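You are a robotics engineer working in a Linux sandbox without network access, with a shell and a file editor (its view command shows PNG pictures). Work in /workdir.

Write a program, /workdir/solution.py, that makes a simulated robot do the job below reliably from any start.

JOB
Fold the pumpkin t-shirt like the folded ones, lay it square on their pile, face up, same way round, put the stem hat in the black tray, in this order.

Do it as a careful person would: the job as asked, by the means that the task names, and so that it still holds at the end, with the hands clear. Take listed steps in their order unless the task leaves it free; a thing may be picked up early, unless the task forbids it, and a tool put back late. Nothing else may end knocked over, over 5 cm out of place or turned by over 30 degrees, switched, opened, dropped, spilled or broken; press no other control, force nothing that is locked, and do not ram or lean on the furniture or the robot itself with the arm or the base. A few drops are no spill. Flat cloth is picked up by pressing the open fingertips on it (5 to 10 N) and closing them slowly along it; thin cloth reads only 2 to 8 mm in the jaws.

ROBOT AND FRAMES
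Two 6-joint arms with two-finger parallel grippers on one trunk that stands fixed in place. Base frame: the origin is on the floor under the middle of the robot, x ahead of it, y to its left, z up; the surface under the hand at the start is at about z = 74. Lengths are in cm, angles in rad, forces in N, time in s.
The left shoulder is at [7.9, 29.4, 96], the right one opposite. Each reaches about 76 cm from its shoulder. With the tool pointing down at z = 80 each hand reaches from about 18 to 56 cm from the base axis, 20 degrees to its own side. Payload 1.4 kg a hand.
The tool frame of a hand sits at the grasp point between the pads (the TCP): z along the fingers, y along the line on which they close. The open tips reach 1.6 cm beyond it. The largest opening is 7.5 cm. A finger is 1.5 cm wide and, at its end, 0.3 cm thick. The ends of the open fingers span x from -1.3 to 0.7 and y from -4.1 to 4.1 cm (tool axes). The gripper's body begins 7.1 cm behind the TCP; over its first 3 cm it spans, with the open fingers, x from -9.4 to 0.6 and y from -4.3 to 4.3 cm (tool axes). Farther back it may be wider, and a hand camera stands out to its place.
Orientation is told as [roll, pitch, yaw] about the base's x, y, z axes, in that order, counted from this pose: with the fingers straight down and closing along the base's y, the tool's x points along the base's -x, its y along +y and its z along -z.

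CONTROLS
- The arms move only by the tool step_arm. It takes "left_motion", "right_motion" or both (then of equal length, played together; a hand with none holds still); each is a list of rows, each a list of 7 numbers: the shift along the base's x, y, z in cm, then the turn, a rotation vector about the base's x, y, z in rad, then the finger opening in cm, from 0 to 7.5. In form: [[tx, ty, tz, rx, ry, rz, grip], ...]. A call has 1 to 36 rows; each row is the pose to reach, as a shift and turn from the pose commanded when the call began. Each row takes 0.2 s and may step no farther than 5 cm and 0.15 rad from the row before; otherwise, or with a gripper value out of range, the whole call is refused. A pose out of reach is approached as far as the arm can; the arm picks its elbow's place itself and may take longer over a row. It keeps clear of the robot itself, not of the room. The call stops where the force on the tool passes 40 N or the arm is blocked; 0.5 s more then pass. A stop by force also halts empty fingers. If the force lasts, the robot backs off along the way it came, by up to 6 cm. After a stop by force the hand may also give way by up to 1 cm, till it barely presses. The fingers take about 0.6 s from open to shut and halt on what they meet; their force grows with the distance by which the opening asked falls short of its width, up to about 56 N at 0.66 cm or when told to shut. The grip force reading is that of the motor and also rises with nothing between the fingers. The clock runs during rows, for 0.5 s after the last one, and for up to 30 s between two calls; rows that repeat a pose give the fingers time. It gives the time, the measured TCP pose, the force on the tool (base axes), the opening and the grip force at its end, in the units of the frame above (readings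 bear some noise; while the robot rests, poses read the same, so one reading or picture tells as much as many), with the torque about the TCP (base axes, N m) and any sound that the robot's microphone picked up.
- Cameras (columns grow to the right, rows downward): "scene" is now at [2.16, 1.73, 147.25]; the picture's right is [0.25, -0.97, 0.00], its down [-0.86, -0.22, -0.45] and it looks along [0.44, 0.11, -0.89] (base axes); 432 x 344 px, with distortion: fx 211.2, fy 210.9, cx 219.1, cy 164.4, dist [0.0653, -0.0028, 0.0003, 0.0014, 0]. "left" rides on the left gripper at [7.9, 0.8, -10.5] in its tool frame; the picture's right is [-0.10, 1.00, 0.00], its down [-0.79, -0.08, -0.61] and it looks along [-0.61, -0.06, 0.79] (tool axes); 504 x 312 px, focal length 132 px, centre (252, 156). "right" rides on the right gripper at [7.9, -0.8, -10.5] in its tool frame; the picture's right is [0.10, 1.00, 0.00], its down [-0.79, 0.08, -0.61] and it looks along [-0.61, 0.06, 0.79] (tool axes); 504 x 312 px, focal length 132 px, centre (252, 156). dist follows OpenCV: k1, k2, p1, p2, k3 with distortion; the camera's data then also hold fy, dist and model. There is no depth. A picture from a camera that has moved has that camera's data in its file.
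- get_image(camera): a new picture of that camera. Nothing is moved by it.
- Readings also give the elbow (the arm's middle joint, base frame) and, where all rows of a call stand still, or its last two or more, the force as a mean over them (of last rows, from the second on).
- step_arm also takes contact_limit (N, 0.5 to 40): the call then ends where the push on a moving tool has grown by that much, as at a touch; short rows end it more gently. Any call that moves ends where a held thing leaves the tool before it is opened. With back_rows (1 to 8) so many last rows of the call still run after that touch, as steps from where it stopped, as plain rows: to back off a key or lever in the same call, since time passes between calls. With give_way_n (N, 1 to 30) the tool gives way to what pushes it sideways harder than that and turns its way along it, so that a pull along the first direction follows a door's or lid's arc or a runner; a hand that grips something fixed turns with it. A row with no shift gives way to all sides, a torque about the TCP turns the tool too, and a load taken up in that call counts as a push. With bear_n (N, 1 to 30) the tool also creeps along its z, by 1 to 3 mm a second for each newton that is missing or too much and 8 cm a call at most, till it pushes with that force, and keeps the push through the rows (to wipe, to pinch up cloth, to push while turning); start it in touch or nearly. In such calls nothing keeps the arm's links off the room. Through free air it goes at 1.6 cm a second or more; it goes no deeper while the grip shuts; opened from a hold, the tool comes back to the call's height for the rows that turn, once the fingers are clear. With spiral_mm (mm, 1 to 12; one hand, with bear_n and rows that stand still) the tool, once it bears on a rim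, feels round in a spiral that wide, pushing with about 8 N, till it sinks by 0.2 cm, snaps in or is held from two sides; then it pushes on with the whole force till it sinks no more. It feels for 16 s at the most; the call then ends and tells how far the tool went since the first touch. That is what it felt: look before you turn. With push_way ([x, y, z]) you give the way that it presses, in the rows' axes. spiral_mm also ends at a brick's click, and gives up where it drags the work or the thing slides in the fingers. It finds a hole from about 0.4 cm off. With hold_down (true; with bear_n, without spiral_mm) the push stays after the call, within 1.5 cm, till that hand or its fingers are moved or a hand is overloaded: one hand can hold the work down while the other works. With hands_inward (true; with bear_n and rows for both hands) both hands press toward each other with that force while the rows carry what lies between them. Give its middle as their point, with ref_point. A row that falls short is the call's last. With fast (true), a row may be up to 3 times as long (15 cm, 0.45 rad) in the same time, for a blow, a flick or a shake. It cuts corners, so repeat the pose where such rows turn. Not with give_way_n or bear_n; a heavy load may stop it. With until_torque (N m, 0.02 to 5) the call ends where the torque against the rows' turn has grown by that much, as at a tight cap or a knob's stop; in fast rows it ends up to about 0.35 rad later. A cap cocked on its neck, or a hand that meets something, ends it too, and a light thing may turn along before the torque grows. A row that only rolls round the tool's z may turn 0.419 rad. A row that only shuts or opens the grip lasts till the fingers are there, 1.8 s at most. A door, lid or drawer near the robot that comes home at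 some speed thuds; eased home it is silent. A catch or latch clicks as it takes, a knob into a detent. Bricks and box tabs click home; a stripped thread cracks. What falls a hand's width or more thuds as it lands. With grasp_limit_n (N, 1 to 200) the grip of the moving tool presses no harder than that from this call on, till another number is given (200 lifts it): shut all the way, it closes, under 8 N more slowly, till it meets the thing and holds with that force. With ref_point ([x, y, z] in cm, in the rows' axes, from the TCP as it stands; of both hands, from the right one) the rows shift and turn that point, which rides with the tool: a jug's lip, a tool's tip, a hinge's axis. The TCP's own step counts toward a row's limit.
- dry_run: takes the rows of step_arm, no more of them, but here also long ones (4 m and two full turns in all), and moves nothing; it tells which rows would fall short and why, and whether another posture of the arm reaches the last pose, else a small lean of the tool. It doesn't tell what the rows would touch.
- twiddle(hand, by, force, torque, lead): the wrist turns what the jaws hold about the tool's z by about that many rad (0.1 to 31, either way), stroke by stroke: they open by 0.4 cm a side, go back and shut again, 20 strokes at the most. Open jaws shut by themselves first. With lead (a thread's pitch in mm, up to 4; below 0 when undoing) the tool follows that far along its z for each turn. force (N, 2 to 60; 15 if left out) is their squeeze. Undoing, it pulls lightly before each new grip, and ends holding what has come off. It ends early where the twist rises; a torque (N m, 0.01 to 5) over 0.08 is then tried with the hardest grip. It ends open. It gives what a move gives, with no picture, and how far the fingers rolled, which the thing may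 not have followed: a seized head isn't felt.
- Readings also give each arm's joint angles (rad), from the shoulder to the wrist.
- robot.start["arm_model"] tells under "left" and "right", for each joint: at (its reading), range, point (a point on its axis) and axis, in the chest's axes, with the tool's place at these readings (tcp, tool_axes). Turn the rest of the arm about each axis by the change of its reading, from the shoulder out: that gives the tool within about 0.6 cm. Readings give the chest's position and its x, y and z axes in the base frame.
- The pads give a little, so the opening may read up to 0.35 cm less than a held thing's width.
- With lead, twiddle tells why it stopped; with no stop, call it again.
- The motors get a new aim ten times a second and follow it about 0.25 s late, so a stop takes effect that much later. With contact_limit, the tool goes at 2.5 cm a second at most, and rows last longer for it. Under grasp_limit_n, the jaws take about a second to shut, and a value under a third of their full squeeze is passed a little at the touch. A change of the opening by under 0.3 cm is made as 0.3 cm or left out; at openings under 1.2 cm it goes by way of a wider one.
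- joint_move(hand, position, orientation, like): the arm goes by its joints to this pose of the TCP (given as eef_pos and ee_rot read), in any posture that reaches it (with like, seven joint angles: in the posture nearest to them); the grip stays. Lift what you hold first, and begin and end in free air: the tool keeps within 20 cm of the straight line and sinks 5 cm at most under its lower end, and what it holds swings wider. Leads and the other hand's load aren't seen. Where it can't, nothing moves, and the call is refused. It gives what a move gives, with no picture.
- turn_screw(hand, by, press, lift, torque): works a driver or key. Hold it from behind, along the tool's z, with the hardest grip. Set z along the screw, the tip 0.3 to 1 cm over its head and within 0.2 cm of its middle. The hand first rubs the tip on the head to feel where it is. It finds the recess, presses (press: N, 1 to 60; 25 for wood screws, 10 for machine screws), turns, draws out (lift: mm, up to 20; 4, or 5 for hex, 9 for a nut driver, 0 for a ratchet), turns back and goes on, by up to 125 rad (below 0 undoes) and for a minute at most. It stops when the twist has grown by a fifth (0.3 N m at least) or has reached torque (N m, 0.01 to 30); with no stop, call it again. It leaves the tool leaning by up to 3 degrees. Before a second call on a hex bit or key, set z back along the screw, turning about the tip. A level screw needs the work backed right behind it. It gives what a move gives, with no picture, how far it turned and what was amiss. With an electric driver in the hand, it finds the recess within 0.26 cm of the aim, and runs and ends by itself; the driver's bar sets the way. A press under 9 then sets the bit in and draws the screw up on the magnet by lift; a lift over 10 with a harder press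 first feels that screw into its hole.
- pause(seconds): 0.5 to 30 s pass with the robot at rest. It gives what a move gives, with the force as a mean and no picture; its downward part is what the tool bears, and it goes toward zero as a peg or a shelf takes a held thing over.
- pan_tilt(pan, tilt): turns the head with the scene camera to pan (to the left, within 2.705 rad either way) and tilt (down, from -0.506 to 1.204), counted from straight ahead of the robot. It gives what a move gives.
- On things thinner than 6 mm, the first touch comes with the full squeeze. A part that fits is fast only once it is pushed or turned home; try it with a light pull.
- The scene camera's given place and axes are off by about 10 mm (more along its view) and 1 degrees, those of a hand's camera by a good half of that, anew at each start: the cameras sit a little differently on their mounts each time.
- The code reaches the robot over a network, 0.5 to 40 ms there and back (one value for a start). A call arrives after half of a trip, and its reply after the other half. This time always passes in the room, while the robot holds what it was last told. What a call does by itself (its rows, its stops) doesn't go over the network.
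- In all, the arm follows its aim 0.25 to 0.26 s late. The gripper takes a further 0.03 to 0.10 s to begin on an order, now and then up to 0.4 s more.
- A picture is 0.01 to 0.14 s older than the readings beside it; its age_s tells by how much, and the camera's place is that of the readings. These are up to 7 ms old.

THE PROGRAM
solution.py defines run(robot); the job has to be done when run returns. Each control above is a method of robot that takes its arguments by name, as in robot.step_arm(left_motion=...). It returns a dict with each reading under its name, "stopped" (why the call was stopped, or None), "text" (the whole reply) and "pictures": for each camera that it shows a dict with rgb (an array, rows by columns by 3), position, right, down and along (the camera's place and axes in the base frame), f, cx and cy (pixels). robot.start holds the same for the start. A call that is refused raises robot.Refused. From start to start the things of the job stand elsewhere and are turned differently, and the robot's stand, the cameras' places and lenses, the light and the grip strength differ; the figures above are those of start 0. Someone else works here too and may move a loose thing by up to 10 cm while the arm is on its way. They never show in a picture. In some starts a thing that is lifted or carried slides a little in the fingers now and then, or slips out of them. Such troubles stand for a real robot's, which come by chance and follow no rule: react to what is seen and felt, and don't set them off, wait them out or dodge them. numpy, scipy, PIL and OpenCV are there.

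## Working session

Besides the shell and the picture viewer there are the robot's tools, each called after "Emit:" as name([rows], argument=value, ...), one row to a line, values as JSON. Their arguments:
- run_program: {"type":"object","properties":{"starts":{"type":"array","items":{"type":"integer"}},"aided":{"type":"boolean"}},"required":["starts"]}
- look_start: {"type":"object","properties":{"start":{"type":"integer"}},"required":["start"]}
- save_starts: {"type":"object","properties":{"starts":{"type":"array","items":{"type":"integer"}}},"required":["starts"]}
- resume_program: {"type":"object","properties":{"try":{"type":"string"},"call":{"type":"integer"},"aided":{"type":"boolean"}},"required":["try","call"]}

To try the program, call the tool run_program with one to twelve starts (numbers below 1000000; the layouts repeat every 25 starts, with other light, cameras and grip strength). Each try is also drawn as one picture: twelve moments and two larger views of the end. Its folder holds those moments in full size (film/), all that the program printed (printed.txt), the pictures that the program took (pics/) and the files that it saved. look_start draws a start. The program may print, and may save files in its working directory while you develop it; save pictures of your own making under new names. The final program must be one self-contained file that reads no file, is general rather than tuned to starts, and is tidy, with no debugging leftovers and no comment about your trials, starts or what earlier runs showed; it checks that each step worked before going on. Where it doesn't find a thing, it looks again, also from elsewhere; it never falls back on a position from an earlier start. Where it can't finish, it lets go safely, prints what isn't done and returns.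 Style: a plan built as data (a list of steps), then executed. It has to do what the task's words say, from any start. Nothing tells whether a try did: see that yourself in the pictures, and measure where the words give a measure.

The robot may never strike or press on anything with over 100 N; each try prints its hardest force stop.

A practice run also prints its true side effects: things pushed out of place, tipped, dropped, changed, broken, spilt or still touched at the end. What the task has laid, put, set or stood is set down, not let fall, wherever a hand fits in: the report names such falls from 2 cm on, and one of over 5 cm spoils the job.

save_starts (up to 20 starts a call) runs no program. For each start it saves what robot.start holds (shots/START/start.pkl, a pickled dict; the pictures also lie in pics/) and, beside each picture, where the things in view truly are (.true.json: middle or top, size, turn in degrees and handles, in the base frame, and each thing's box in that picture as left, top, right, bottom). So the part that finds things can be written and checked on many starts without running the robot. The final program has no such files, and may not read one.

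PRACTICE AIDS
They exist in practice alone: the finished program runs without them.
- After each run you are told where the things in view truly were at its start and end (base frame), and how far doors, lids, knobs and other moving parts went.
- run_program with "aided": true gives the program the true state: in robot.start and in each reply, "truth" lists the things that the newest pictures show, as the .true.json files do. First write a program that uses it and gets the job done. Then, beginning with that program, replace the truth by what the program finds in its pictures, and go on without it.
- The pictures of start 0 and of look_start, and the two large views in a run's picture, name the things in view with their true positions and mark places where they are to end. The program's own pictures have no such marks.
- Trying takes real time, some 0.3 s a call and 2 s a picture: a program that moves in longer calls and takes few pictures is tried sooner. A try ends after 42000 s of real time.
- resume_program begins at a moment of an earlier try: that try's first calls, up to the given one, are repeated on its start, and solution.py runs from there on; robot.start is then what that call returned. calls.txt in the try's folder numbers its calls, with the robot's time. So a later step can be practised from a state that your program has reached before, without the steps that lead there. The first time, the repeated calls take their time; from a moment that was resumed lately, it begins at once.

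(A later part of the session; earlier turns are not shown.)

Emit:
run_program(starts=[256,281,258,283,260,285,252,259,254,250,253,255], aided=true)

```text
start 256: the program ran to its end; ended at 283 s after 215 calls; force stops 0; side effects: none; picture: runs/031_start256/film.png
truly, at the start (base frame, cm): pumpkin t-shirt middle [42.7, 19.8, 74.2], its own corners (two of the hem, then the upper outer ends) [[21.7, 5.3, 74.2], [22.6, 35.4, 74.3], [53.5, 42.5, 74.3], [52.1, -3.5, 74.3]], the middle of its top edge [60.7, 19.3, 74.2], 100% lying open; stem hat middle [58.6, -9.2, 76.3], turned -106.0 degrees; tray top [52.7, -21.5, 74.4], turned -90.0 degrees; folded pumpkin t-shirt middle [33.1, -16.1, 77.0], turned -88.0 degrees; folded pumpkin t-shirt middle [33.8, -16.7, 75.0], turned -90.0 degrees; black tray middle [52.7, -21.5, 74.9], turned -90.0 degrees
truly, at the end (base frame, cm): pumpkin t-shirt middle [31.4, -16.0, 79.5], its own corners (two of the hem, then the upper outer ends) [[40.3, -10.2, 79.3], [38.4, -21.3, 78.7], [33.2, -14.3, 79.8], [34.2, -16.3, 78.6]], the middle of its top edge [38.1, -16.4, 78.6], 28% lying open; stem hat middle [53.0, -21.1, 76.7], turned -97.0 degrees; tray top [52.7, -21.5, 74.4], turned -90.0 degrees; blue plug middle [45.2, 49.6, 74.7], turned 90.0 degrees; yellow plug middle [49.2, 56.6, 74.7], turned 90.0 degrees; folded pumpkin t-shirt middle [33.2, -16.1, 77.0], turned -88.0 degrees; folded pumpkin t-shirt middle [33.8, -16.7, 75.0], turned -90.0 degrees; red plug middle [53.2, 49.3, 74.7], turned 90.0 degrees; black tray middle [52.7, -21.5, 74.9], turned -90.0 degrees

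start 281: the program ran to its end; ended at 269 s after 211 calls; force stops 0; side effects: none; picture: runs/031_start281/film.png
truly, at the start (base frame, cm): pumpkin t-shirt middle [42.7, 19.8, 74.2], its own corners (two of the hem, then the upper outer ends) [[21.7, 5.3, 74.2], [22.6, 35.4, 74.3], [53.5, 42.5, 74.3], [52.1, -3.5, 74.3]], the middle of its top edge [60.7, 19.3, 74.2], 100% lying open; stem hat middle [58.6, -9.2, 76.3], turned -106.0 degrees; tray top [52.7, -21.5, 74.4], turned -90.0 degrees; folded pumpkin t-shirt middle [33.1, -16.1, 77.0], turned -88.0 degrees; folded pumpkin t-shirt middle [33.8, -16.7, 75.0], turned -90.0 degrees; black tray middle [52.7, -21.5, 74.9], turned -90.0 degrees; blue plug middle [45.2, 49.6, 74.7], turned 90.0 degrees
truly, at the end (base frame, cm): pumpkin t-shirt middle [32.1, -17.2, 79.2], its own corners (two of the hem, then the upper outer ends) [[41.0, -12.5, 79.4], [40.6, -24.6, 78.6], [34.6, -14.3, 79.5], [34.9, -18.7, 79.3]], the middle of its top edge [41.4, -15.7, 78.9], 28% lying open; stem hat middle [53.8, -21.6, 76.7], turned -97.0 degrees; tray top [52.7, -21.5, 74.4], turned -90.0 degrees; blue plug middle [45.2, 49.6, 74.7], turned 90.0 degrees; yellow plug middle [49.2, 56.6, 74.7], turned 90.0 degrees; black plug middle [41.2, 70.3, 74.7], turned 90.0 degrees; folded pumpkin t-shirt middle [32.9, -15.9, 77.0], turned -88.0 degrees; red plug middle [53.2, 49.3, 74.7], turned 90.0 degrees; folded pumpkin t-shirt middle [33.7, -16.6, 75.0], turned -90.0 degrees; black tray middle [52.7, -21.5, 74.9], turned -90.0 degrees

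start 258: the program ran to its end; ended at 213 s after 178 calls; force stops 0; side effects: none; picture: runs/031_start258/film.png
truly, at the start (base frame, cm): pumpkin t-shirt middle [44.3, 14.6, 74.2], its own corners (two of the hem, then the upper outer ends) [[24.4, -1.3, 74.2], [23.2, 28.8, 74.3], [53.5, 38.0, 74.3], [55.3, -8.0, 74.3]], the middle of its top edge [62.3, 15.3, 74.2], 100% lying open; stem hat middle [60.3, -15.6, 76.3], turned 111.0 degrees; tray top [52.7, -26.5, 74.4], turned -90.0 degrees; folded pumpkin t-shirt middle [33.4, -19.4, 77.0], turned -85.0 degrees; folded pumpkin t-shirt middle [34.1, -19.8, 75.0], turned -87.0 degrees; black tray middle [52.7, -26.5, 74.9], turned -90.0 degrees
truly, at the end (base frame, cm): pumpkin t-shirt middle [32.8, -19.9, 79.3], its own corners (two of the hem, then the upper outer ends) [[40.3, -14.6, 79.2], [41.9, -24.3, 79.4], [34.6, -15.7, 80.0], [35.6, -23.0, 78.5]], the middle of its top edge [42.2, -19.7, 78.2], 28% lying open; stem hat middle [53.1, -27.0, 76.7], turned 99.0 degrees; tray top [52.7, -26.5, 74.4], turned -90.0 degrees; blue plug middle [45.2, 44.6, 74.7], turned 90.0 degrees; black plug middle [41.2, 65.3, 74.7], turned 90.0 degrees; folded pumpkin t-shirt middle [33.4, -19.4, 77.0], turned -85.0 degrees; yellow plug middle [49.2, 51.6, 74.7], turned 90.0 degrees; folded pumpkin t-shirt middle [34.1, -19.8, 75.0], turned -87.0 degrees; red plug middle [53.2, 44.3, 74.7], turned 90.0 degrees; black lead middle [40.5, 79.6, 74.6]; black tray middle [52.7, -26.5, 74.9], turned -90.0 degrees

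start 283: the program ran to its end; ended at 261 s after 206 calls; force stops 1, the hardest at 40 N; side effects: none; picture: runs/031_start283/film.png
truly, at the start (base frame, cm): pumpkin t-shirt middle [44.3, 14.6, 74.2], its own corners (two of the hem, then the upper outer ends) [[24.4, -1.3, 74.2], [23.2, 28.8, 74.3], [53.5, 38.0, 74.3], [55.3, -8.0, 74.3]], the middle of its top edge [62.3, 15.3, 74.2], 100% lying open; stem hat middle [60.3, -15.6, 76.3], turned 111.0 degrees; tray top [52.7, -26.5, 74.4], turned -90.0 degrees; folded pumpkin t-shirt middle [33.4, -19.4, 77.0], turned -85.0 degrees; folded pumpkin t-shirt middle [34.1, -19.8, 75.0], turned -87.0 degrees; black tray middle [52.7, -26.5, 74.9], turned -90.0 degrees; blue plug middle [45.2, 44.6, 74.7], turned 90.0 degrees; red plug middle [53.2, 44.3, 74.7], turned 90.0 degrees
truly, at the end (base frame, cm): pumpkin t-shirt middle [31.2, -20.1, 79.3], its own corners (two of the hem, then the upper outer ends) [[38.0, -11.0, 79.7], [38.9, -27.4, 78.5], [35.2, -17.7, 79.2], [35.1, -20.7, 78.6]], the middle of its top edge [41.6, -19.5, 78.2], 31% lying open; stem hat middle [53.1, -26.7, 76.7], turned 101.0 degrees; tray top [52.7, -26.5, 74.4], turned -90.0 degrees; blue plug middle [45.2, 44.6, 74.7], turned 90.0 degrees; black plug middle [41.2, 65.3, 74.7], turned 90.0 degrees; folded pumpkin t-shirt middle [33.4, -19.4, 77.0], turned -85.0 degrees; folded pumpkin t-shirt middle [34.1, -19.8, 75.0], turned -87.0 degrees; red plug middle [53.2, 44.3, 74.7], turned 90.0 degrees; black tray middle [52.7, -26.5, 74.9], turned -90.0 degrees

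start 260: the program ran to its end; ended at 228 s after 190 calls; force stops 0; side effects: none; picture: runs/031_start260/film.png
truly, at the start (base frame, cm): pumpkin t-shirt middle [47.3, 14.7, 74.2], its own corners (two of the hem, then the upper outer ends) [[26.2, 0.4, 74.2], [27.4, 30.5, 74.2], [58.2, 37.3, 74.3], [56.5, -8.7, 74.3]], the middle of its top edge [65.3, 14.0, 74.2], 100% lying open; stem hat middle [56.9, -14.4, 76.3], turned -6.0 degrees; tray top [52.7, -26.5, 74.4], turned -90.0 degrees; folded pumpkin t-shirt middle [32.7, -19.5, 77.0], turned -89.0 degrees; folded pumpkin t-shirt middle [33.4, -20.2, 75.0], turned -92.0 degrees; black tray middle [52.7, -26.5, 74.9], turned -90.0 degrees
truly, at the end (base frame, cm): pumpkin t-shirt middle [30.9, -19.2, 79.2], its own corners (two of the hem, then the upper outer ends) [[38.7, -12.5, 78.5], [37.9, -26.1, 78.7], [33.9, -15.9, 79.1], [35.0, -22.6, 78.6]], the middle of its top edge [41.5, -19.7, 78.2], 31% lying open; stem hat middle [53.0, -26.2, 76.7], turned -21.0 degrees; tray top [52.7, -26.5, 74.4], turned -90.0 degrees; blue plug middle [45.2, 44.6, 74.7], turned 90.0 degrees; black plug middle [41.2, 65.3, 74.7], turned 90.0 degrees; folded pumpkin t-shirt middle [32.7, -19.5, 77.0], turned -89.0 degrees; yellow plug middle [49.2, 51.6, 74.7], turned 90.0 degrees; folded pumpkin t-shirt middle [33.4, -20.2, 75.0], turned -92.0 degrees; red plug middle [53.2, 44.3, 74.7], turned 90.0 degrees; black tray middle [52.7, -26.5, 74.9], turned -90.0 degrees

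start 285: the program ran to its end; ended at 244 s after 195 calls; force stops 0; side effects: none; picture: runs/031_start285/film.png
truly, at the start (base frame, cm): pumpkin t-shirt middle [47.3, 14.7, 74.2], its own corners (two of the hem, then the upper outer ends) [[26.2, 0.4, 74.2], [27.4, 30.5, 74.2], [58.2, 37.3, 74.3], [56.5, -8.7, 74.3]], the middle of its top edge [65.3, 14.0, 74.2], 100% lying open; stem hat middle [56.9, -14.4, 76.3], turned -6.0 degrees; tray top [52.7, -26.5, 74.4], turned -90.0 degrees; folded pumpkin t-shirt middle [32.7, -19.5, 77.0], turned -89.0 degrees; folded pumpkin t-shirt middle [33.4, -20.2, 75.0], turned -92.0 degrees; black tray middle [52.7, -26.5, 74.9], turned -90.0 degrees; blue plug middle [45.2, 44.6, 74.7], turned 90.0 degrees
truly, at the end (base frame, cm): pumpkin t-shirt middle [30.7, -19.5, 79.2], its own corners (two of the hem, then the upper outer ends) [[36.2, -10.8, 78.9], [38.5, -24.2, 78.6], [33.2, -18.3, 78.9], [36.3, -20.3, 78.7]], the middle of its top edge [41.0, -19.8, 78.2], 30% lying open; stem hat middle [53.0, -26.5, 76.7], turned -19.0 degrees; tray top [52.7, -26.5, 74.4], turned -90.0 degrees; blue plug middle [45.2, 44.6, 74.7], turned 90.0 degrees; black plug middle [41.2, 65.3, 74.7], turned 90.0 degrees; folded pumpkin t-shirt middle [32.6, -19.6, 77.0], turned -89.0 degrees; yellow plug middle [49.2, 51.6, 74.7], turned 90.0 degrees; folded pumpkin t-shirt middle [33.3, -20.2, 75.0], turned -92.0 degrees; red plug middle [53.2, 44.3, 74.7], turned 90.0 degrees; black tray middle [52.7, -26.5, 74.9], turned -90.0 degrees

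start 252: the program ran to its end; ended at 239 s after 193 calls; force stops 0; side effects: none; picture: runs/031_start252/film.png
truly, at the start (base frame, cm): pumpkin t-shirt middle [38.0, 15.1, 74.2], its own corners (two of the hem, then the upper outer ends) [[18.2, -0.8, 74.2], [16.8, 29.3, 74.3], [47.1, 38.6, 74.3], [49.1, -7.4, 74.3]], the middle of its top edge [56.0, 15.9, 74.2], 100% lying open; stem hat middle [56.0, -11.6, 76.3], turned -92.0 degrees; tray top [47.7, -26.5, 74.4], turned -90.0 degrees; folded pumpkin t-shirt middle [28.5, -21.6, 77.0], turned -89.0 degrees; folded pumpkin t-shirt middle [29.2, -22.2, 75.0], turned -91.0 degrees; black tray middle [47.7, -26.5, 74.9], turned -90.0 degrees; blue plug middle [40.2, 44.6, 74.7], turned 90.0 degrees; red plug middle [48.2, 44.3, 74.7], turned 90.0 degrees; red tie bar middle [55.7, -68.8, 75.2], turned 0.0 degrees
truly, at the end (base frame, cm): pumpkin t-shirt middle [27.4, -22.1, 79.1], its own corners (two of the hem, then the upper outer ends) [[36.8, -14.9, 79.1], [36.3, -26.3, 78.8], [29.5, -19.2, 79.0], [30.7, -25.1, 78.8]], the middle of its top edge [36.7, -21.5, 78.9], 29% lying open; stem hat middle [48.2, -26.7, 76.7], turned -109.0 degrees; tray top [47.7, -26.5, 74.4], turned -90.0 degrees; blue plug middle [40.2, 44.6, 74.7], turned 90.0 degrees; folded pumpkin t-shirt middle [28.5, -21.6, 77.0], turned -89.0 degrees; black plug middle [36.2, 65.3, 74.7], turned 90.0 degrees; yellow plug middle [44.2, 51.6, 74.7], turned 90.0 degrees; folded pumpkin t-shirt middle [29.2, -22.2, 75.0], turned -91.0 degrees; red plug middle [48.2, 44.3, 74.7], turned 90.0 degrees; black tray middle [47.7, -26.5, 74.9], turned -90.0 degrees

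start 259: the program ran to its end; ended at 270 s after 225 calls; force stops 0; side effects: none; picture: runs/031_start259/film.png
truly, at the start (base frame, cm): pumpkin t-shirt middle [37.7, 25.2, 74.2], its own corners (two of the hem, then the upper outer ends) [[17.7, 9.5, 74.2], [16.7, 39.6, 74.2], [47.0, 48.6, 74.3], [48.5, 2.5, 74.3]], the middle of its top edge [55.7, 25.8, 74.2], 100% lying open; stem hat middle [55.5, 1.6, 76.3], turned 169.0 degrees; tray top [47.7, -16.5, 74.4], turned -90.0 degrees; folded pumpkin t-shirt middle [28.2, -9.8, 77.0], turned -89.0 degrees; folded pumpkin t-shirt middle [28.8, -10.5, 75.0], turned -92.0 degrees; black tray middle [47.7, -16.5, 74.9], turned -90.0 degrees; blue plug middle [40.2, 54.6, 74.7], turned 90.0 degrees; red plug middle [48.2, 54.3, 74.7], turned 90.0 degrees
truly, at the end (base frame, cm): pumpkin t-shirt middle [29.6, -6.6, 78.9], its own corners (two of the hem, then the upper outer ends) [[34.6, 6.0, 74.7], [39.9, -6.0, 77.3], [35.3, -9.7, 79.0], [26.2, -3.8, 78.7]], the middle of its top edge [35.8, -9.1, 79.7], 30% lying open; stem hat middle [48.2, -15.8, 76.7], turned -176.0 degrees; tray top [47.7, -16.5, 74.4], turned -90.0 degrees; blue plug middle [40.2, 54.6, 74.7], turned 90.0 degrees; yellow plug middle [44.2, 61.6, 74.7], turned 90.0 degrees; red plug middle [48.2, 54.3, 74.7], turned 90.0 degrees; black plug middle [36.2, 75.3, 74.7], turned 90.0 degrees; folded pumpkin t-shirt middle [28.2, -9.8, 77.0], turned -89.0 degrees; folded pumpkin t-shirt middle [28.8, -10.5, 75.0], turned -92.0 degrees; red tie bar middle [55.7, -58.8, 75.2], turned 0.0 degrees; black tray middle [47.7, -16.5, 74.9], turned -90.0 degrees; blue eye lever middle [56.5, -63.5, 75.3], turned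 0.0 degrees
Trouble in 'take the folded shirt by its open end': the cloth slipped out of the fingers
Trouble in 'set it square on the pile': a part of the shirt hangs off the pile
Trouble in 'set it square on the pile': a part of the shirt hangs off the pile
Trouble in 'set it square on the pile': a part of the shirt hangs off the pile
Trouble in 'set it square on the pile': a part of the shirt hangs off the pile

start 254: the program ran to its end; ended at 244 s after 195 calls; force stops 0; side effects: none; picture: runs/031_start254/film.png
truly, at the start (base frame, cm): pumpkin t-shirt middle [40.0, 9.7, 74.2], its own corners (two of the hem, then the upper outer ends) [[19.6, -5.5, 74.2], [19.4, 24.6, 74.2], [49.9, 32.8, 74.3], [50.2, -13.2, 74.3]], the middle of its top edge [58.0, 9.8, 74.2], 100% lying open; stem hat middle [55.1, -15.7, 76.3], turned -140.0 degrees; tray top [47.7, -31.5, 74.4], turned -90.0 degrees; folded pumpkin t-shirt middle [28.1, -23.9, 77.0], turned -92.0 degrees; folded pumpkin t-shirt middle [28.7, -24.6, 75.0], turned -94.0 degrees; black tray middle [47.7, -31.5, 74.9], turned -90.0 degrees; blue plug middle [40.2, 39.6, 74.7], turned 90.0 degrees
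truly, at the end (base frame, cm): pumpkin t-shirt middle [27.0, -25.1, 79.4], its own corners (two of the hem, then the upper outer ends) [[37.4, -17.7, 79.5], [34.0, -30.3, 78.7], [28.7, -21.8, 80.0], [30.3, -30.0, 78.9]], the middle of its top edge [36.2, -24.7, 78.4], 26% lying open; stem hat middle [48.1, -31.8, 76.7], turned -159.0 degrees; tray top [47.7, -31.5, 74.4], turned -90.0 degrees; black plug middle [36.2, 60.3, 74.7], turned 90.0 degrees; folded pumpkin t-shirt middle [28.0, -23.9, 77.0], turned -92.0 degrees; blue plug middle [40.2, 39.6, 74.7], turned 90.0 degrees; yellow plug middle [44.2, 46.6, 74.7], turned 90.0 degrees; folded pumpkin t-shirt middle [28.7, -24.6, 75.0], turned -94.0 degrees; black lead middle [35.5, 74.6, 74.6]; red plug middle [48.2, 39.3, 74.7], turned 90.0 degrees; black tray middle [47.7, -31.5, 74.9], turned -90.0 degrees

start 250: the program ran to its end; ended at 247 s after 199 calls; force stops 0; side effects: none; picture: runs/031_start250/film.png
truly, at the start (base frame, cm): pumpkin t-shirt middle [39.7, 18.5, 74.2], its own corners (two of the hem, then the upper outer ends) [[19.2, 3.4, 74.2], [19.2, 33.6, 74.3], [49.8, 41.5, 74.3], [49.8, -4.5, 74.3]], the middle of its top edge [57.7, 18.5, 74.2], 100% lying open; stem hat middle [62.2, -5.8, 76.3], turned 137.0 degrees; tray top [47.7, -21.5, 74.4], turned -90.0 degrees; folded pumpkin t-shirt middle [28.5, -16.6, 77.0], turned -89.0 degrees; folded pumpkin t-shirt middle [29.2, -17.2, 75.0], turned -91.0 degrees; black tray middle [47.7, -21.5, 74.9], turned -90.0 degrees; blue plug middle [40.2, 49.6, 74.7], turned 90.0 degrees
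truly, at the end (base frame, cm): pumpkin t-shirt middle [27.2, -17.6, 79.2], its own corners (two of the hem, then the upper outer ends) [[35.0, -10.4, 78.7], [35.7, -22.6, 78.8], [30.3, -14.3, 79.0], [29.4, -21.8, 79.3]], the middle of its top edge [36.9, -15.8, 78.5], 28% lying open; stem hat middle [49.0, -21.4, 76.7], turned 165.0 degrees; tray top [47.7, -21.5, 74.4], turned -90.0 degrees; blue plug middle [40.2, 49.6, 74.7], turned 90.0 degrees; yellow plug middle [44.2, 56.6, 74.7], turned 90.0 degrees; red plug middle [48.2, 49.3, 74.7], turned 90.0 degrees; black plug middle [36.2, 70.3, 74.7], turned 90.0 degrees; folded pumpkin t-shirt middle [28.5, -16.6, 77.0], turned -89.0 degrees; folded pumpkin t-shirt middle [29.2, -17.2, 75.0], turned -91.0 degrees; black tray middle [47.7, -21.5, 74.9], turned -90.0 degrees; red tie bar middle [55.7, -63.8, 75.2], turned 0.0 degrees

start 253: the program ran to its end; ended at 233 s after 210 calls; force stops 0; side effects: none; picture: runs/031_start253/film.png
truly, at the start (base frame, cm): pumpkin t-shirt middle [43.6, 9.3, 74.2], its own corners (two of the hem, then the upper outer ends) [[23.3, -6.0, 74.2], [22.9, 24.1, 74.3], [53.4, 32.4, 74.3], [54.0, -13.6, 74.3]], the middle of its top edge [61.6, 9.5, 74.2], 100% lying open; stem hat middle [60.7, -19.6, 76.3], turned -112.0 degrees; tray top [52.7, -31.5, 74.4], turned -90.0 degrees; folded pumpkin t-shirt middle [33.3, -25.8, 77.0], turned -90.0 degrees; folded pumpkin t-shirt middle [33.9, -26.4, 75.0], turned -92.0 degrees; black tray middle [52.7, -31.5, 74.9], turned -90.0 degrees; blue plug middle [45.2, 39.6, 74.7], turned 90.0 degrees
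truly, at the end (base frame, cm): pumpkin t-shirt middle [28.0, -26.2, 78.9], its own corners (two of the hem, then the upper outer ends) [[34.2, -12.0, 75.1], [37.7, -29.1, 79.2], [32.9, -24.2, 79.2], [20.5, -17.0, 74.1]], the middle of its top edge [32.3, -29.5, 82.1], 31% lying open; stem hat middle [53.2, -31.7, 76.7], turned -125.0 degrees; tray top [52.7, -31.5, 74.4], turned -90.0 degrees; folded pumpkin t-shirt middle [33.3, -25.8, 77.0], turned -90.0 degrees; folded pumpkin t-shirt middle [33.9, -26.4, 75.0], turned -92.0 degrees; black plug middle [41.2, 60.3, 74.7], turned 90.0 degrees; blue plug middle [45.2, 39.6, 74.7], turned 90.0 degrees; yellow plug middle [49.2, 46.6, 74.7], turned 90.0 degrees; black tray middle [52.7, -31.5, 74.9], turned -90.0 degrees; red plug middle [53.2, 39.3, 74.7], turned 90.0 degrees; black lead middle [40.5, 74.6, 74.6]
Trouble in 'set it square on the pile': the shirt's face is not to be seen
Trouble in 'set it square on the pile': the shirt's face is not to be seen
Trouble in 'set it square on the pile': the shirt's face is not to be seen
Trouble in 'set it square on the pile': the shirt's face is not to be seen

start 255: the program ran to its end; ended at 230 s after 186 calls; force stops 0; side effects: none; picture: runs/031_start255/film.png
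truly, at the start (base frame, cm): pumpkin t-shirt middle [38.0, 20.1, 74.2], its own corners (two of the hem, then the upper outer ends) [[18.2, 4.1, 74.2], [16.8, 34.2, 74.2], [46.9, 43.6, 74.3], [49.2, -2.4, 74.3]], the middle of its top edge [56.0, 21.0, 74.2], 100% lying open; stem hat middle [52.9, -11.2, 76.3], turned -96.0 degrees; tray top [47.7, -21.5, 74.4], turned -90.0 degrees; blue plug middle [40.2, 49.6, 74.7], turned 90.0 degrees; folded pumpkin t-shirt middle [27.6, -14.7, 77.0], turned -89.0 degrees; folded pumpkin t-shirt middle [28.3, -15.4, 75.0], turned -92.0 degrees; red plug middle [48.2, 49.3, 74.7], turned 90.0 degrees; black tray middle [47.7, -21.5, 74.9], turned -90.0 degrees; red tie bar middle [55.7, -63.8, 75.2], turned 0.0 degrees; yellow plug middle [44.2, 56.6, 74.7], turned 90.0 degrees
truly, at the end (base frame, cm): pumpkin t-shirt middle [25.7, -15.3, 79.0], its own corners (two of the hem, then the upper outer ends) [[35.4, -10.8, 78.9], [33.5, -21.3, 78.8], [27.6, -12.5, 79.0], [28.3, -18.0, 78.6]], the middle of its top edge [35.0, -14.0, 78.8], 30% lying open; stem hat middle [47.8, -21.5, 76.7], turned -107.0 degrees; tray top [47.7, -21.5, 74.4], turned -90.0 degrees; blue plug middle [40.2, 49.6, 74.7], turned 90.0 degrees; yellow plug middle [44.2, 56.6, 74.7], turned 90.0 degrees; red plug middle [48.2, 49.3, 74.7], turned 90.0 degrees; folded pumpkin t-shirt middle [27.5, -14.7, 77.0], turned -89.0 degrees; folded pumpkin t-shirt middle [28.3, -15.4, 75.0], turned -92.0 degrees; black tray middle [47.7, -21.5, 74.9], turned -90.0 degrees; red tie bar middle [55.7, -63.8, 75.2], turned 0.0 degrees
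```

```bash
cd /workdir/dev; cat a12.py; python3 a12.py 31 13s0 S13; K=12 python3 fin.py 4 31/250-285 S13
```

```text
# a12.py RUN [name]: laid shirt in the pile's frame (pile: u +-9.95, v +-9, nape 8.7)
from view import *
run=sys.argv[1]; names=sys.argv[2:] or ['12s0','S12']
for d in sorted(glob.glob(f'/workdir/runs/{int(run):03d}_start*')):
    s=d.split('start')[-1]; prev=None
    for name in names:
        try: p,r,_=load(f'{run}_{s}',name)
        except Exception: continue
        P=[t for t in r['truth'] if t['name'].startswith('folded')]; T=[t for t in r['truth'] if t['name']=='pumpkin t-shirt'][0]
        if not P: continue
        P=max(P,key=lambda t:t['centre'][2]); c=np.array(P['centre']); a=np.radians(P['yaw']+90); R=np.array([[np.cos(a),np.sin(a)],[-np.sin(a),np.cos(a)]])
        f=lambda q:(np.array(q)[...,:2]-c[:2])@R.T
        C=f(T['corners']); C=np.array([C[np.argmax(C@w)] for w in ((-1,1),(-1,-1),(1,1),(1,-1))])
        g=lambda q:'%5.1f,%5.1f'%tuple(q)
        out=f"NL{g(C[0])} NR{g(C[1])} FL{g(C[2])} FR{g(C[3])} nape{g(f(T['neck']))} z{T['neck'][2]-78.1:4.1f} hem{g(f(T['own_corners'][0]))}|{g(f(T['own_corners'][1]))} mid{g(f(T['centre']))} h{T['top_z']-78.1:.1f} o{T['lies_open']}"
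        if out!=prev: print(s if prev is None else '  +',out)
        prev=out
250 NL -6.2,  7.2 NR -5.3,-10.1 FL 11.8,  7.8 FR 11.4, -9.0 nape 12.3,  1.2 z-0.8 hem  9.6,  6.6| 10.8, -5.5 mid  2.6, -0.7 h3.3 o0.29
  + NL -9.9,  7.1 NR -9.7,-10.1 FL  7.1,  8.8 FR  7.3, -9.7 nape  8.4,  0.7 z 0.4 hem  6.6,  6.1|  7.1, -6.1 mid -1.3, -1.0 h3.7 o0.28
252 NL -0.5, 10.2 NR -1.7, -6.9 FL 15.7,  9.3 FR 15.1, -7.9 nape 15.6,  0.7 z-2.8 hem 15.7,  7.0| 13.1, -4.2 mid  7.1,  0.9 h3.2 o0.27
  + NL -9.8,  8.0 NR -9.5, -8.8 FL  8.3,  9.6 FR  7.9, -9.7 nape  8.2, -0.0 z 0.8 hem  8.4,  6.6|  7.7, -4.8 mid -1.1, -0.5 h3.1 o0.29
253 NL-13.9,  8.2 NR -8.4,-10.0 FL  1.2, 13.8 FR  6.1, -8.3 nape -1.0, -3.7 z 4.0 hem  0.9, 13.8|  4.4, -3.3 mid -5.3, -0.4 h6.3 o0.31
254 NL -4.5,  8.4 NR -6.7, -7.8 FL 11.9,  7.8 FR 10.4, -9.4 nape 11.8, -0.8 z-0.4 hem 12.1,  6.8|  9.2, -5.8 mid  2.3, -0.5 h3.5 o0.28
  + NL -8.4,  7.0 NR -9.7, -8.9 FL  8.4,  9.2 FR  7.5, -9.2 nape  8.2, -0.5 z 0.3 hem  9.2,  6.5|  6.2, -6.2 mid -1.0, -1.2 h3.3 o0.26
255 NL  0.7, 11.8 NR -3.4, -6.2 FL 15.5,  9.1 FR 11.6, -9.1 nape 14.5,  0.7 z-3.9 hem 14.6,  4.5| 11.8, -4.9 mid  6.3,  1.4 h3.4 o0.28
  + NL -9.6,  8.9 NR-10.5, -9.2 FL  8.4,  8.2 FR  6.4,-11.2 nape  7.5,  0.6 z 0.7 hem  8.0,  3.8|  5.9, -6.7 mid -1.8, -0.6 h3.1 o0.3
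256 NL-11.9,  7.8 NR -8.3,-10.0 FL  5.2, 10.2 FR  5.6, -8.1 nape  3.8,  0.8 z 0.9 hem  5.0,  6.8|  4.8, -5.0 mid -3.4,  0.2 h4.3 o0.27
  + NL -9.5,  8.7 NR -8.1, -9.6 FL  7.9,  9.2 FR  6.5, -8.2 nape  4.9, -0.5 z 0.5 hem  7.3,  5.6|  5.0, -5.4 mid -1.8,  0.2 h3.9 o0.28
258 NL -8.9,  7.9 NR -9.0, -9.3 FL  8.1,  7.5 FR  9.2, -8.2 nape  8.7, -1.1 z 0.1 hem  7.3,  4.2|  8.0, -5.6 mid -0.6, -0.4 h3.7 o0.28
259 NL -7.2, 10.5 NR -3.8, -6.4 FL  4.7, 18.1 FR 12.7,  2.4 nape  7.6,  0.6 z 1.6 hem  6.7, 15.7| 11.8,  3.6 mid  1.5,  3.2 h4.4 o0.3
260 NL-10.5,  9.6 NR-10.3, -8.8 FL  7.6,  8.6 FR  7.9, -8.4 nape  8.8, -0.4 z 0.1 hem  6.1,  6.9|  5.1, -6.7 mid -1.8,  0.3 h3.2 o0.31
281 NL -8.1,  7.9 NR -6.5,-10.4 FL  9.1,  8.3 FR 10.4, -9.2 nape 10.5,  2.0 z 1.1 hem  9.4,  4.4|  9.9, -6.7 mid  1.1, -0.5 h5.2 o0.29
  + NL -9.0,  7.9 NR -9.5,-10.2 FL  8.8,  7.2 FR  7.4,-11.5 nape  8.5, -0.1 z 0.8 hem  8.2,  3.1|  7.4, -9.0 mid -0.8, -1.3 h4.9 o0.28
283 NL-13.3,  7.1 NR-10.7,-10.0 FL  3.2, 10.5 FR  4.0, -9.2 nape  5.5, -0.3 z 1.6 hem  3.2,  7.2|  3.6, -7.7 mid -4.2, -0.3 h4.1 o0.28
  + NL-11.5,  7.1 NR -8.8, -9.9 FL  4.6, 10.7 FR  7.0, -8.3 nape  8.2, -0.8 z 0.1 hem  5.3,  8.0|  4.8, -8.4 mid -2.3, -0.5 h3.7 o0.31
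285 NL -7.9, 10.2 NR -9.7, -7.0 FL  6.9, 10.8 FR  8.0, -9.3 nape 10.1, -1.3 z 0.1 hem  6.3,  8.8|  6.5, -4.9 mid -0.2,  1.0 h3.3 o0.3
  + NL-11.1,  8.0 NR-10.0, -8.4 FL  4.1, 10.6 FR  7.7, -9.1 nape  8.4, -0.3 z 0.1 hem  3.8,  8.7|  5.8, -4.7 mid -1.9,  0.1 h3.4 o0.3
```

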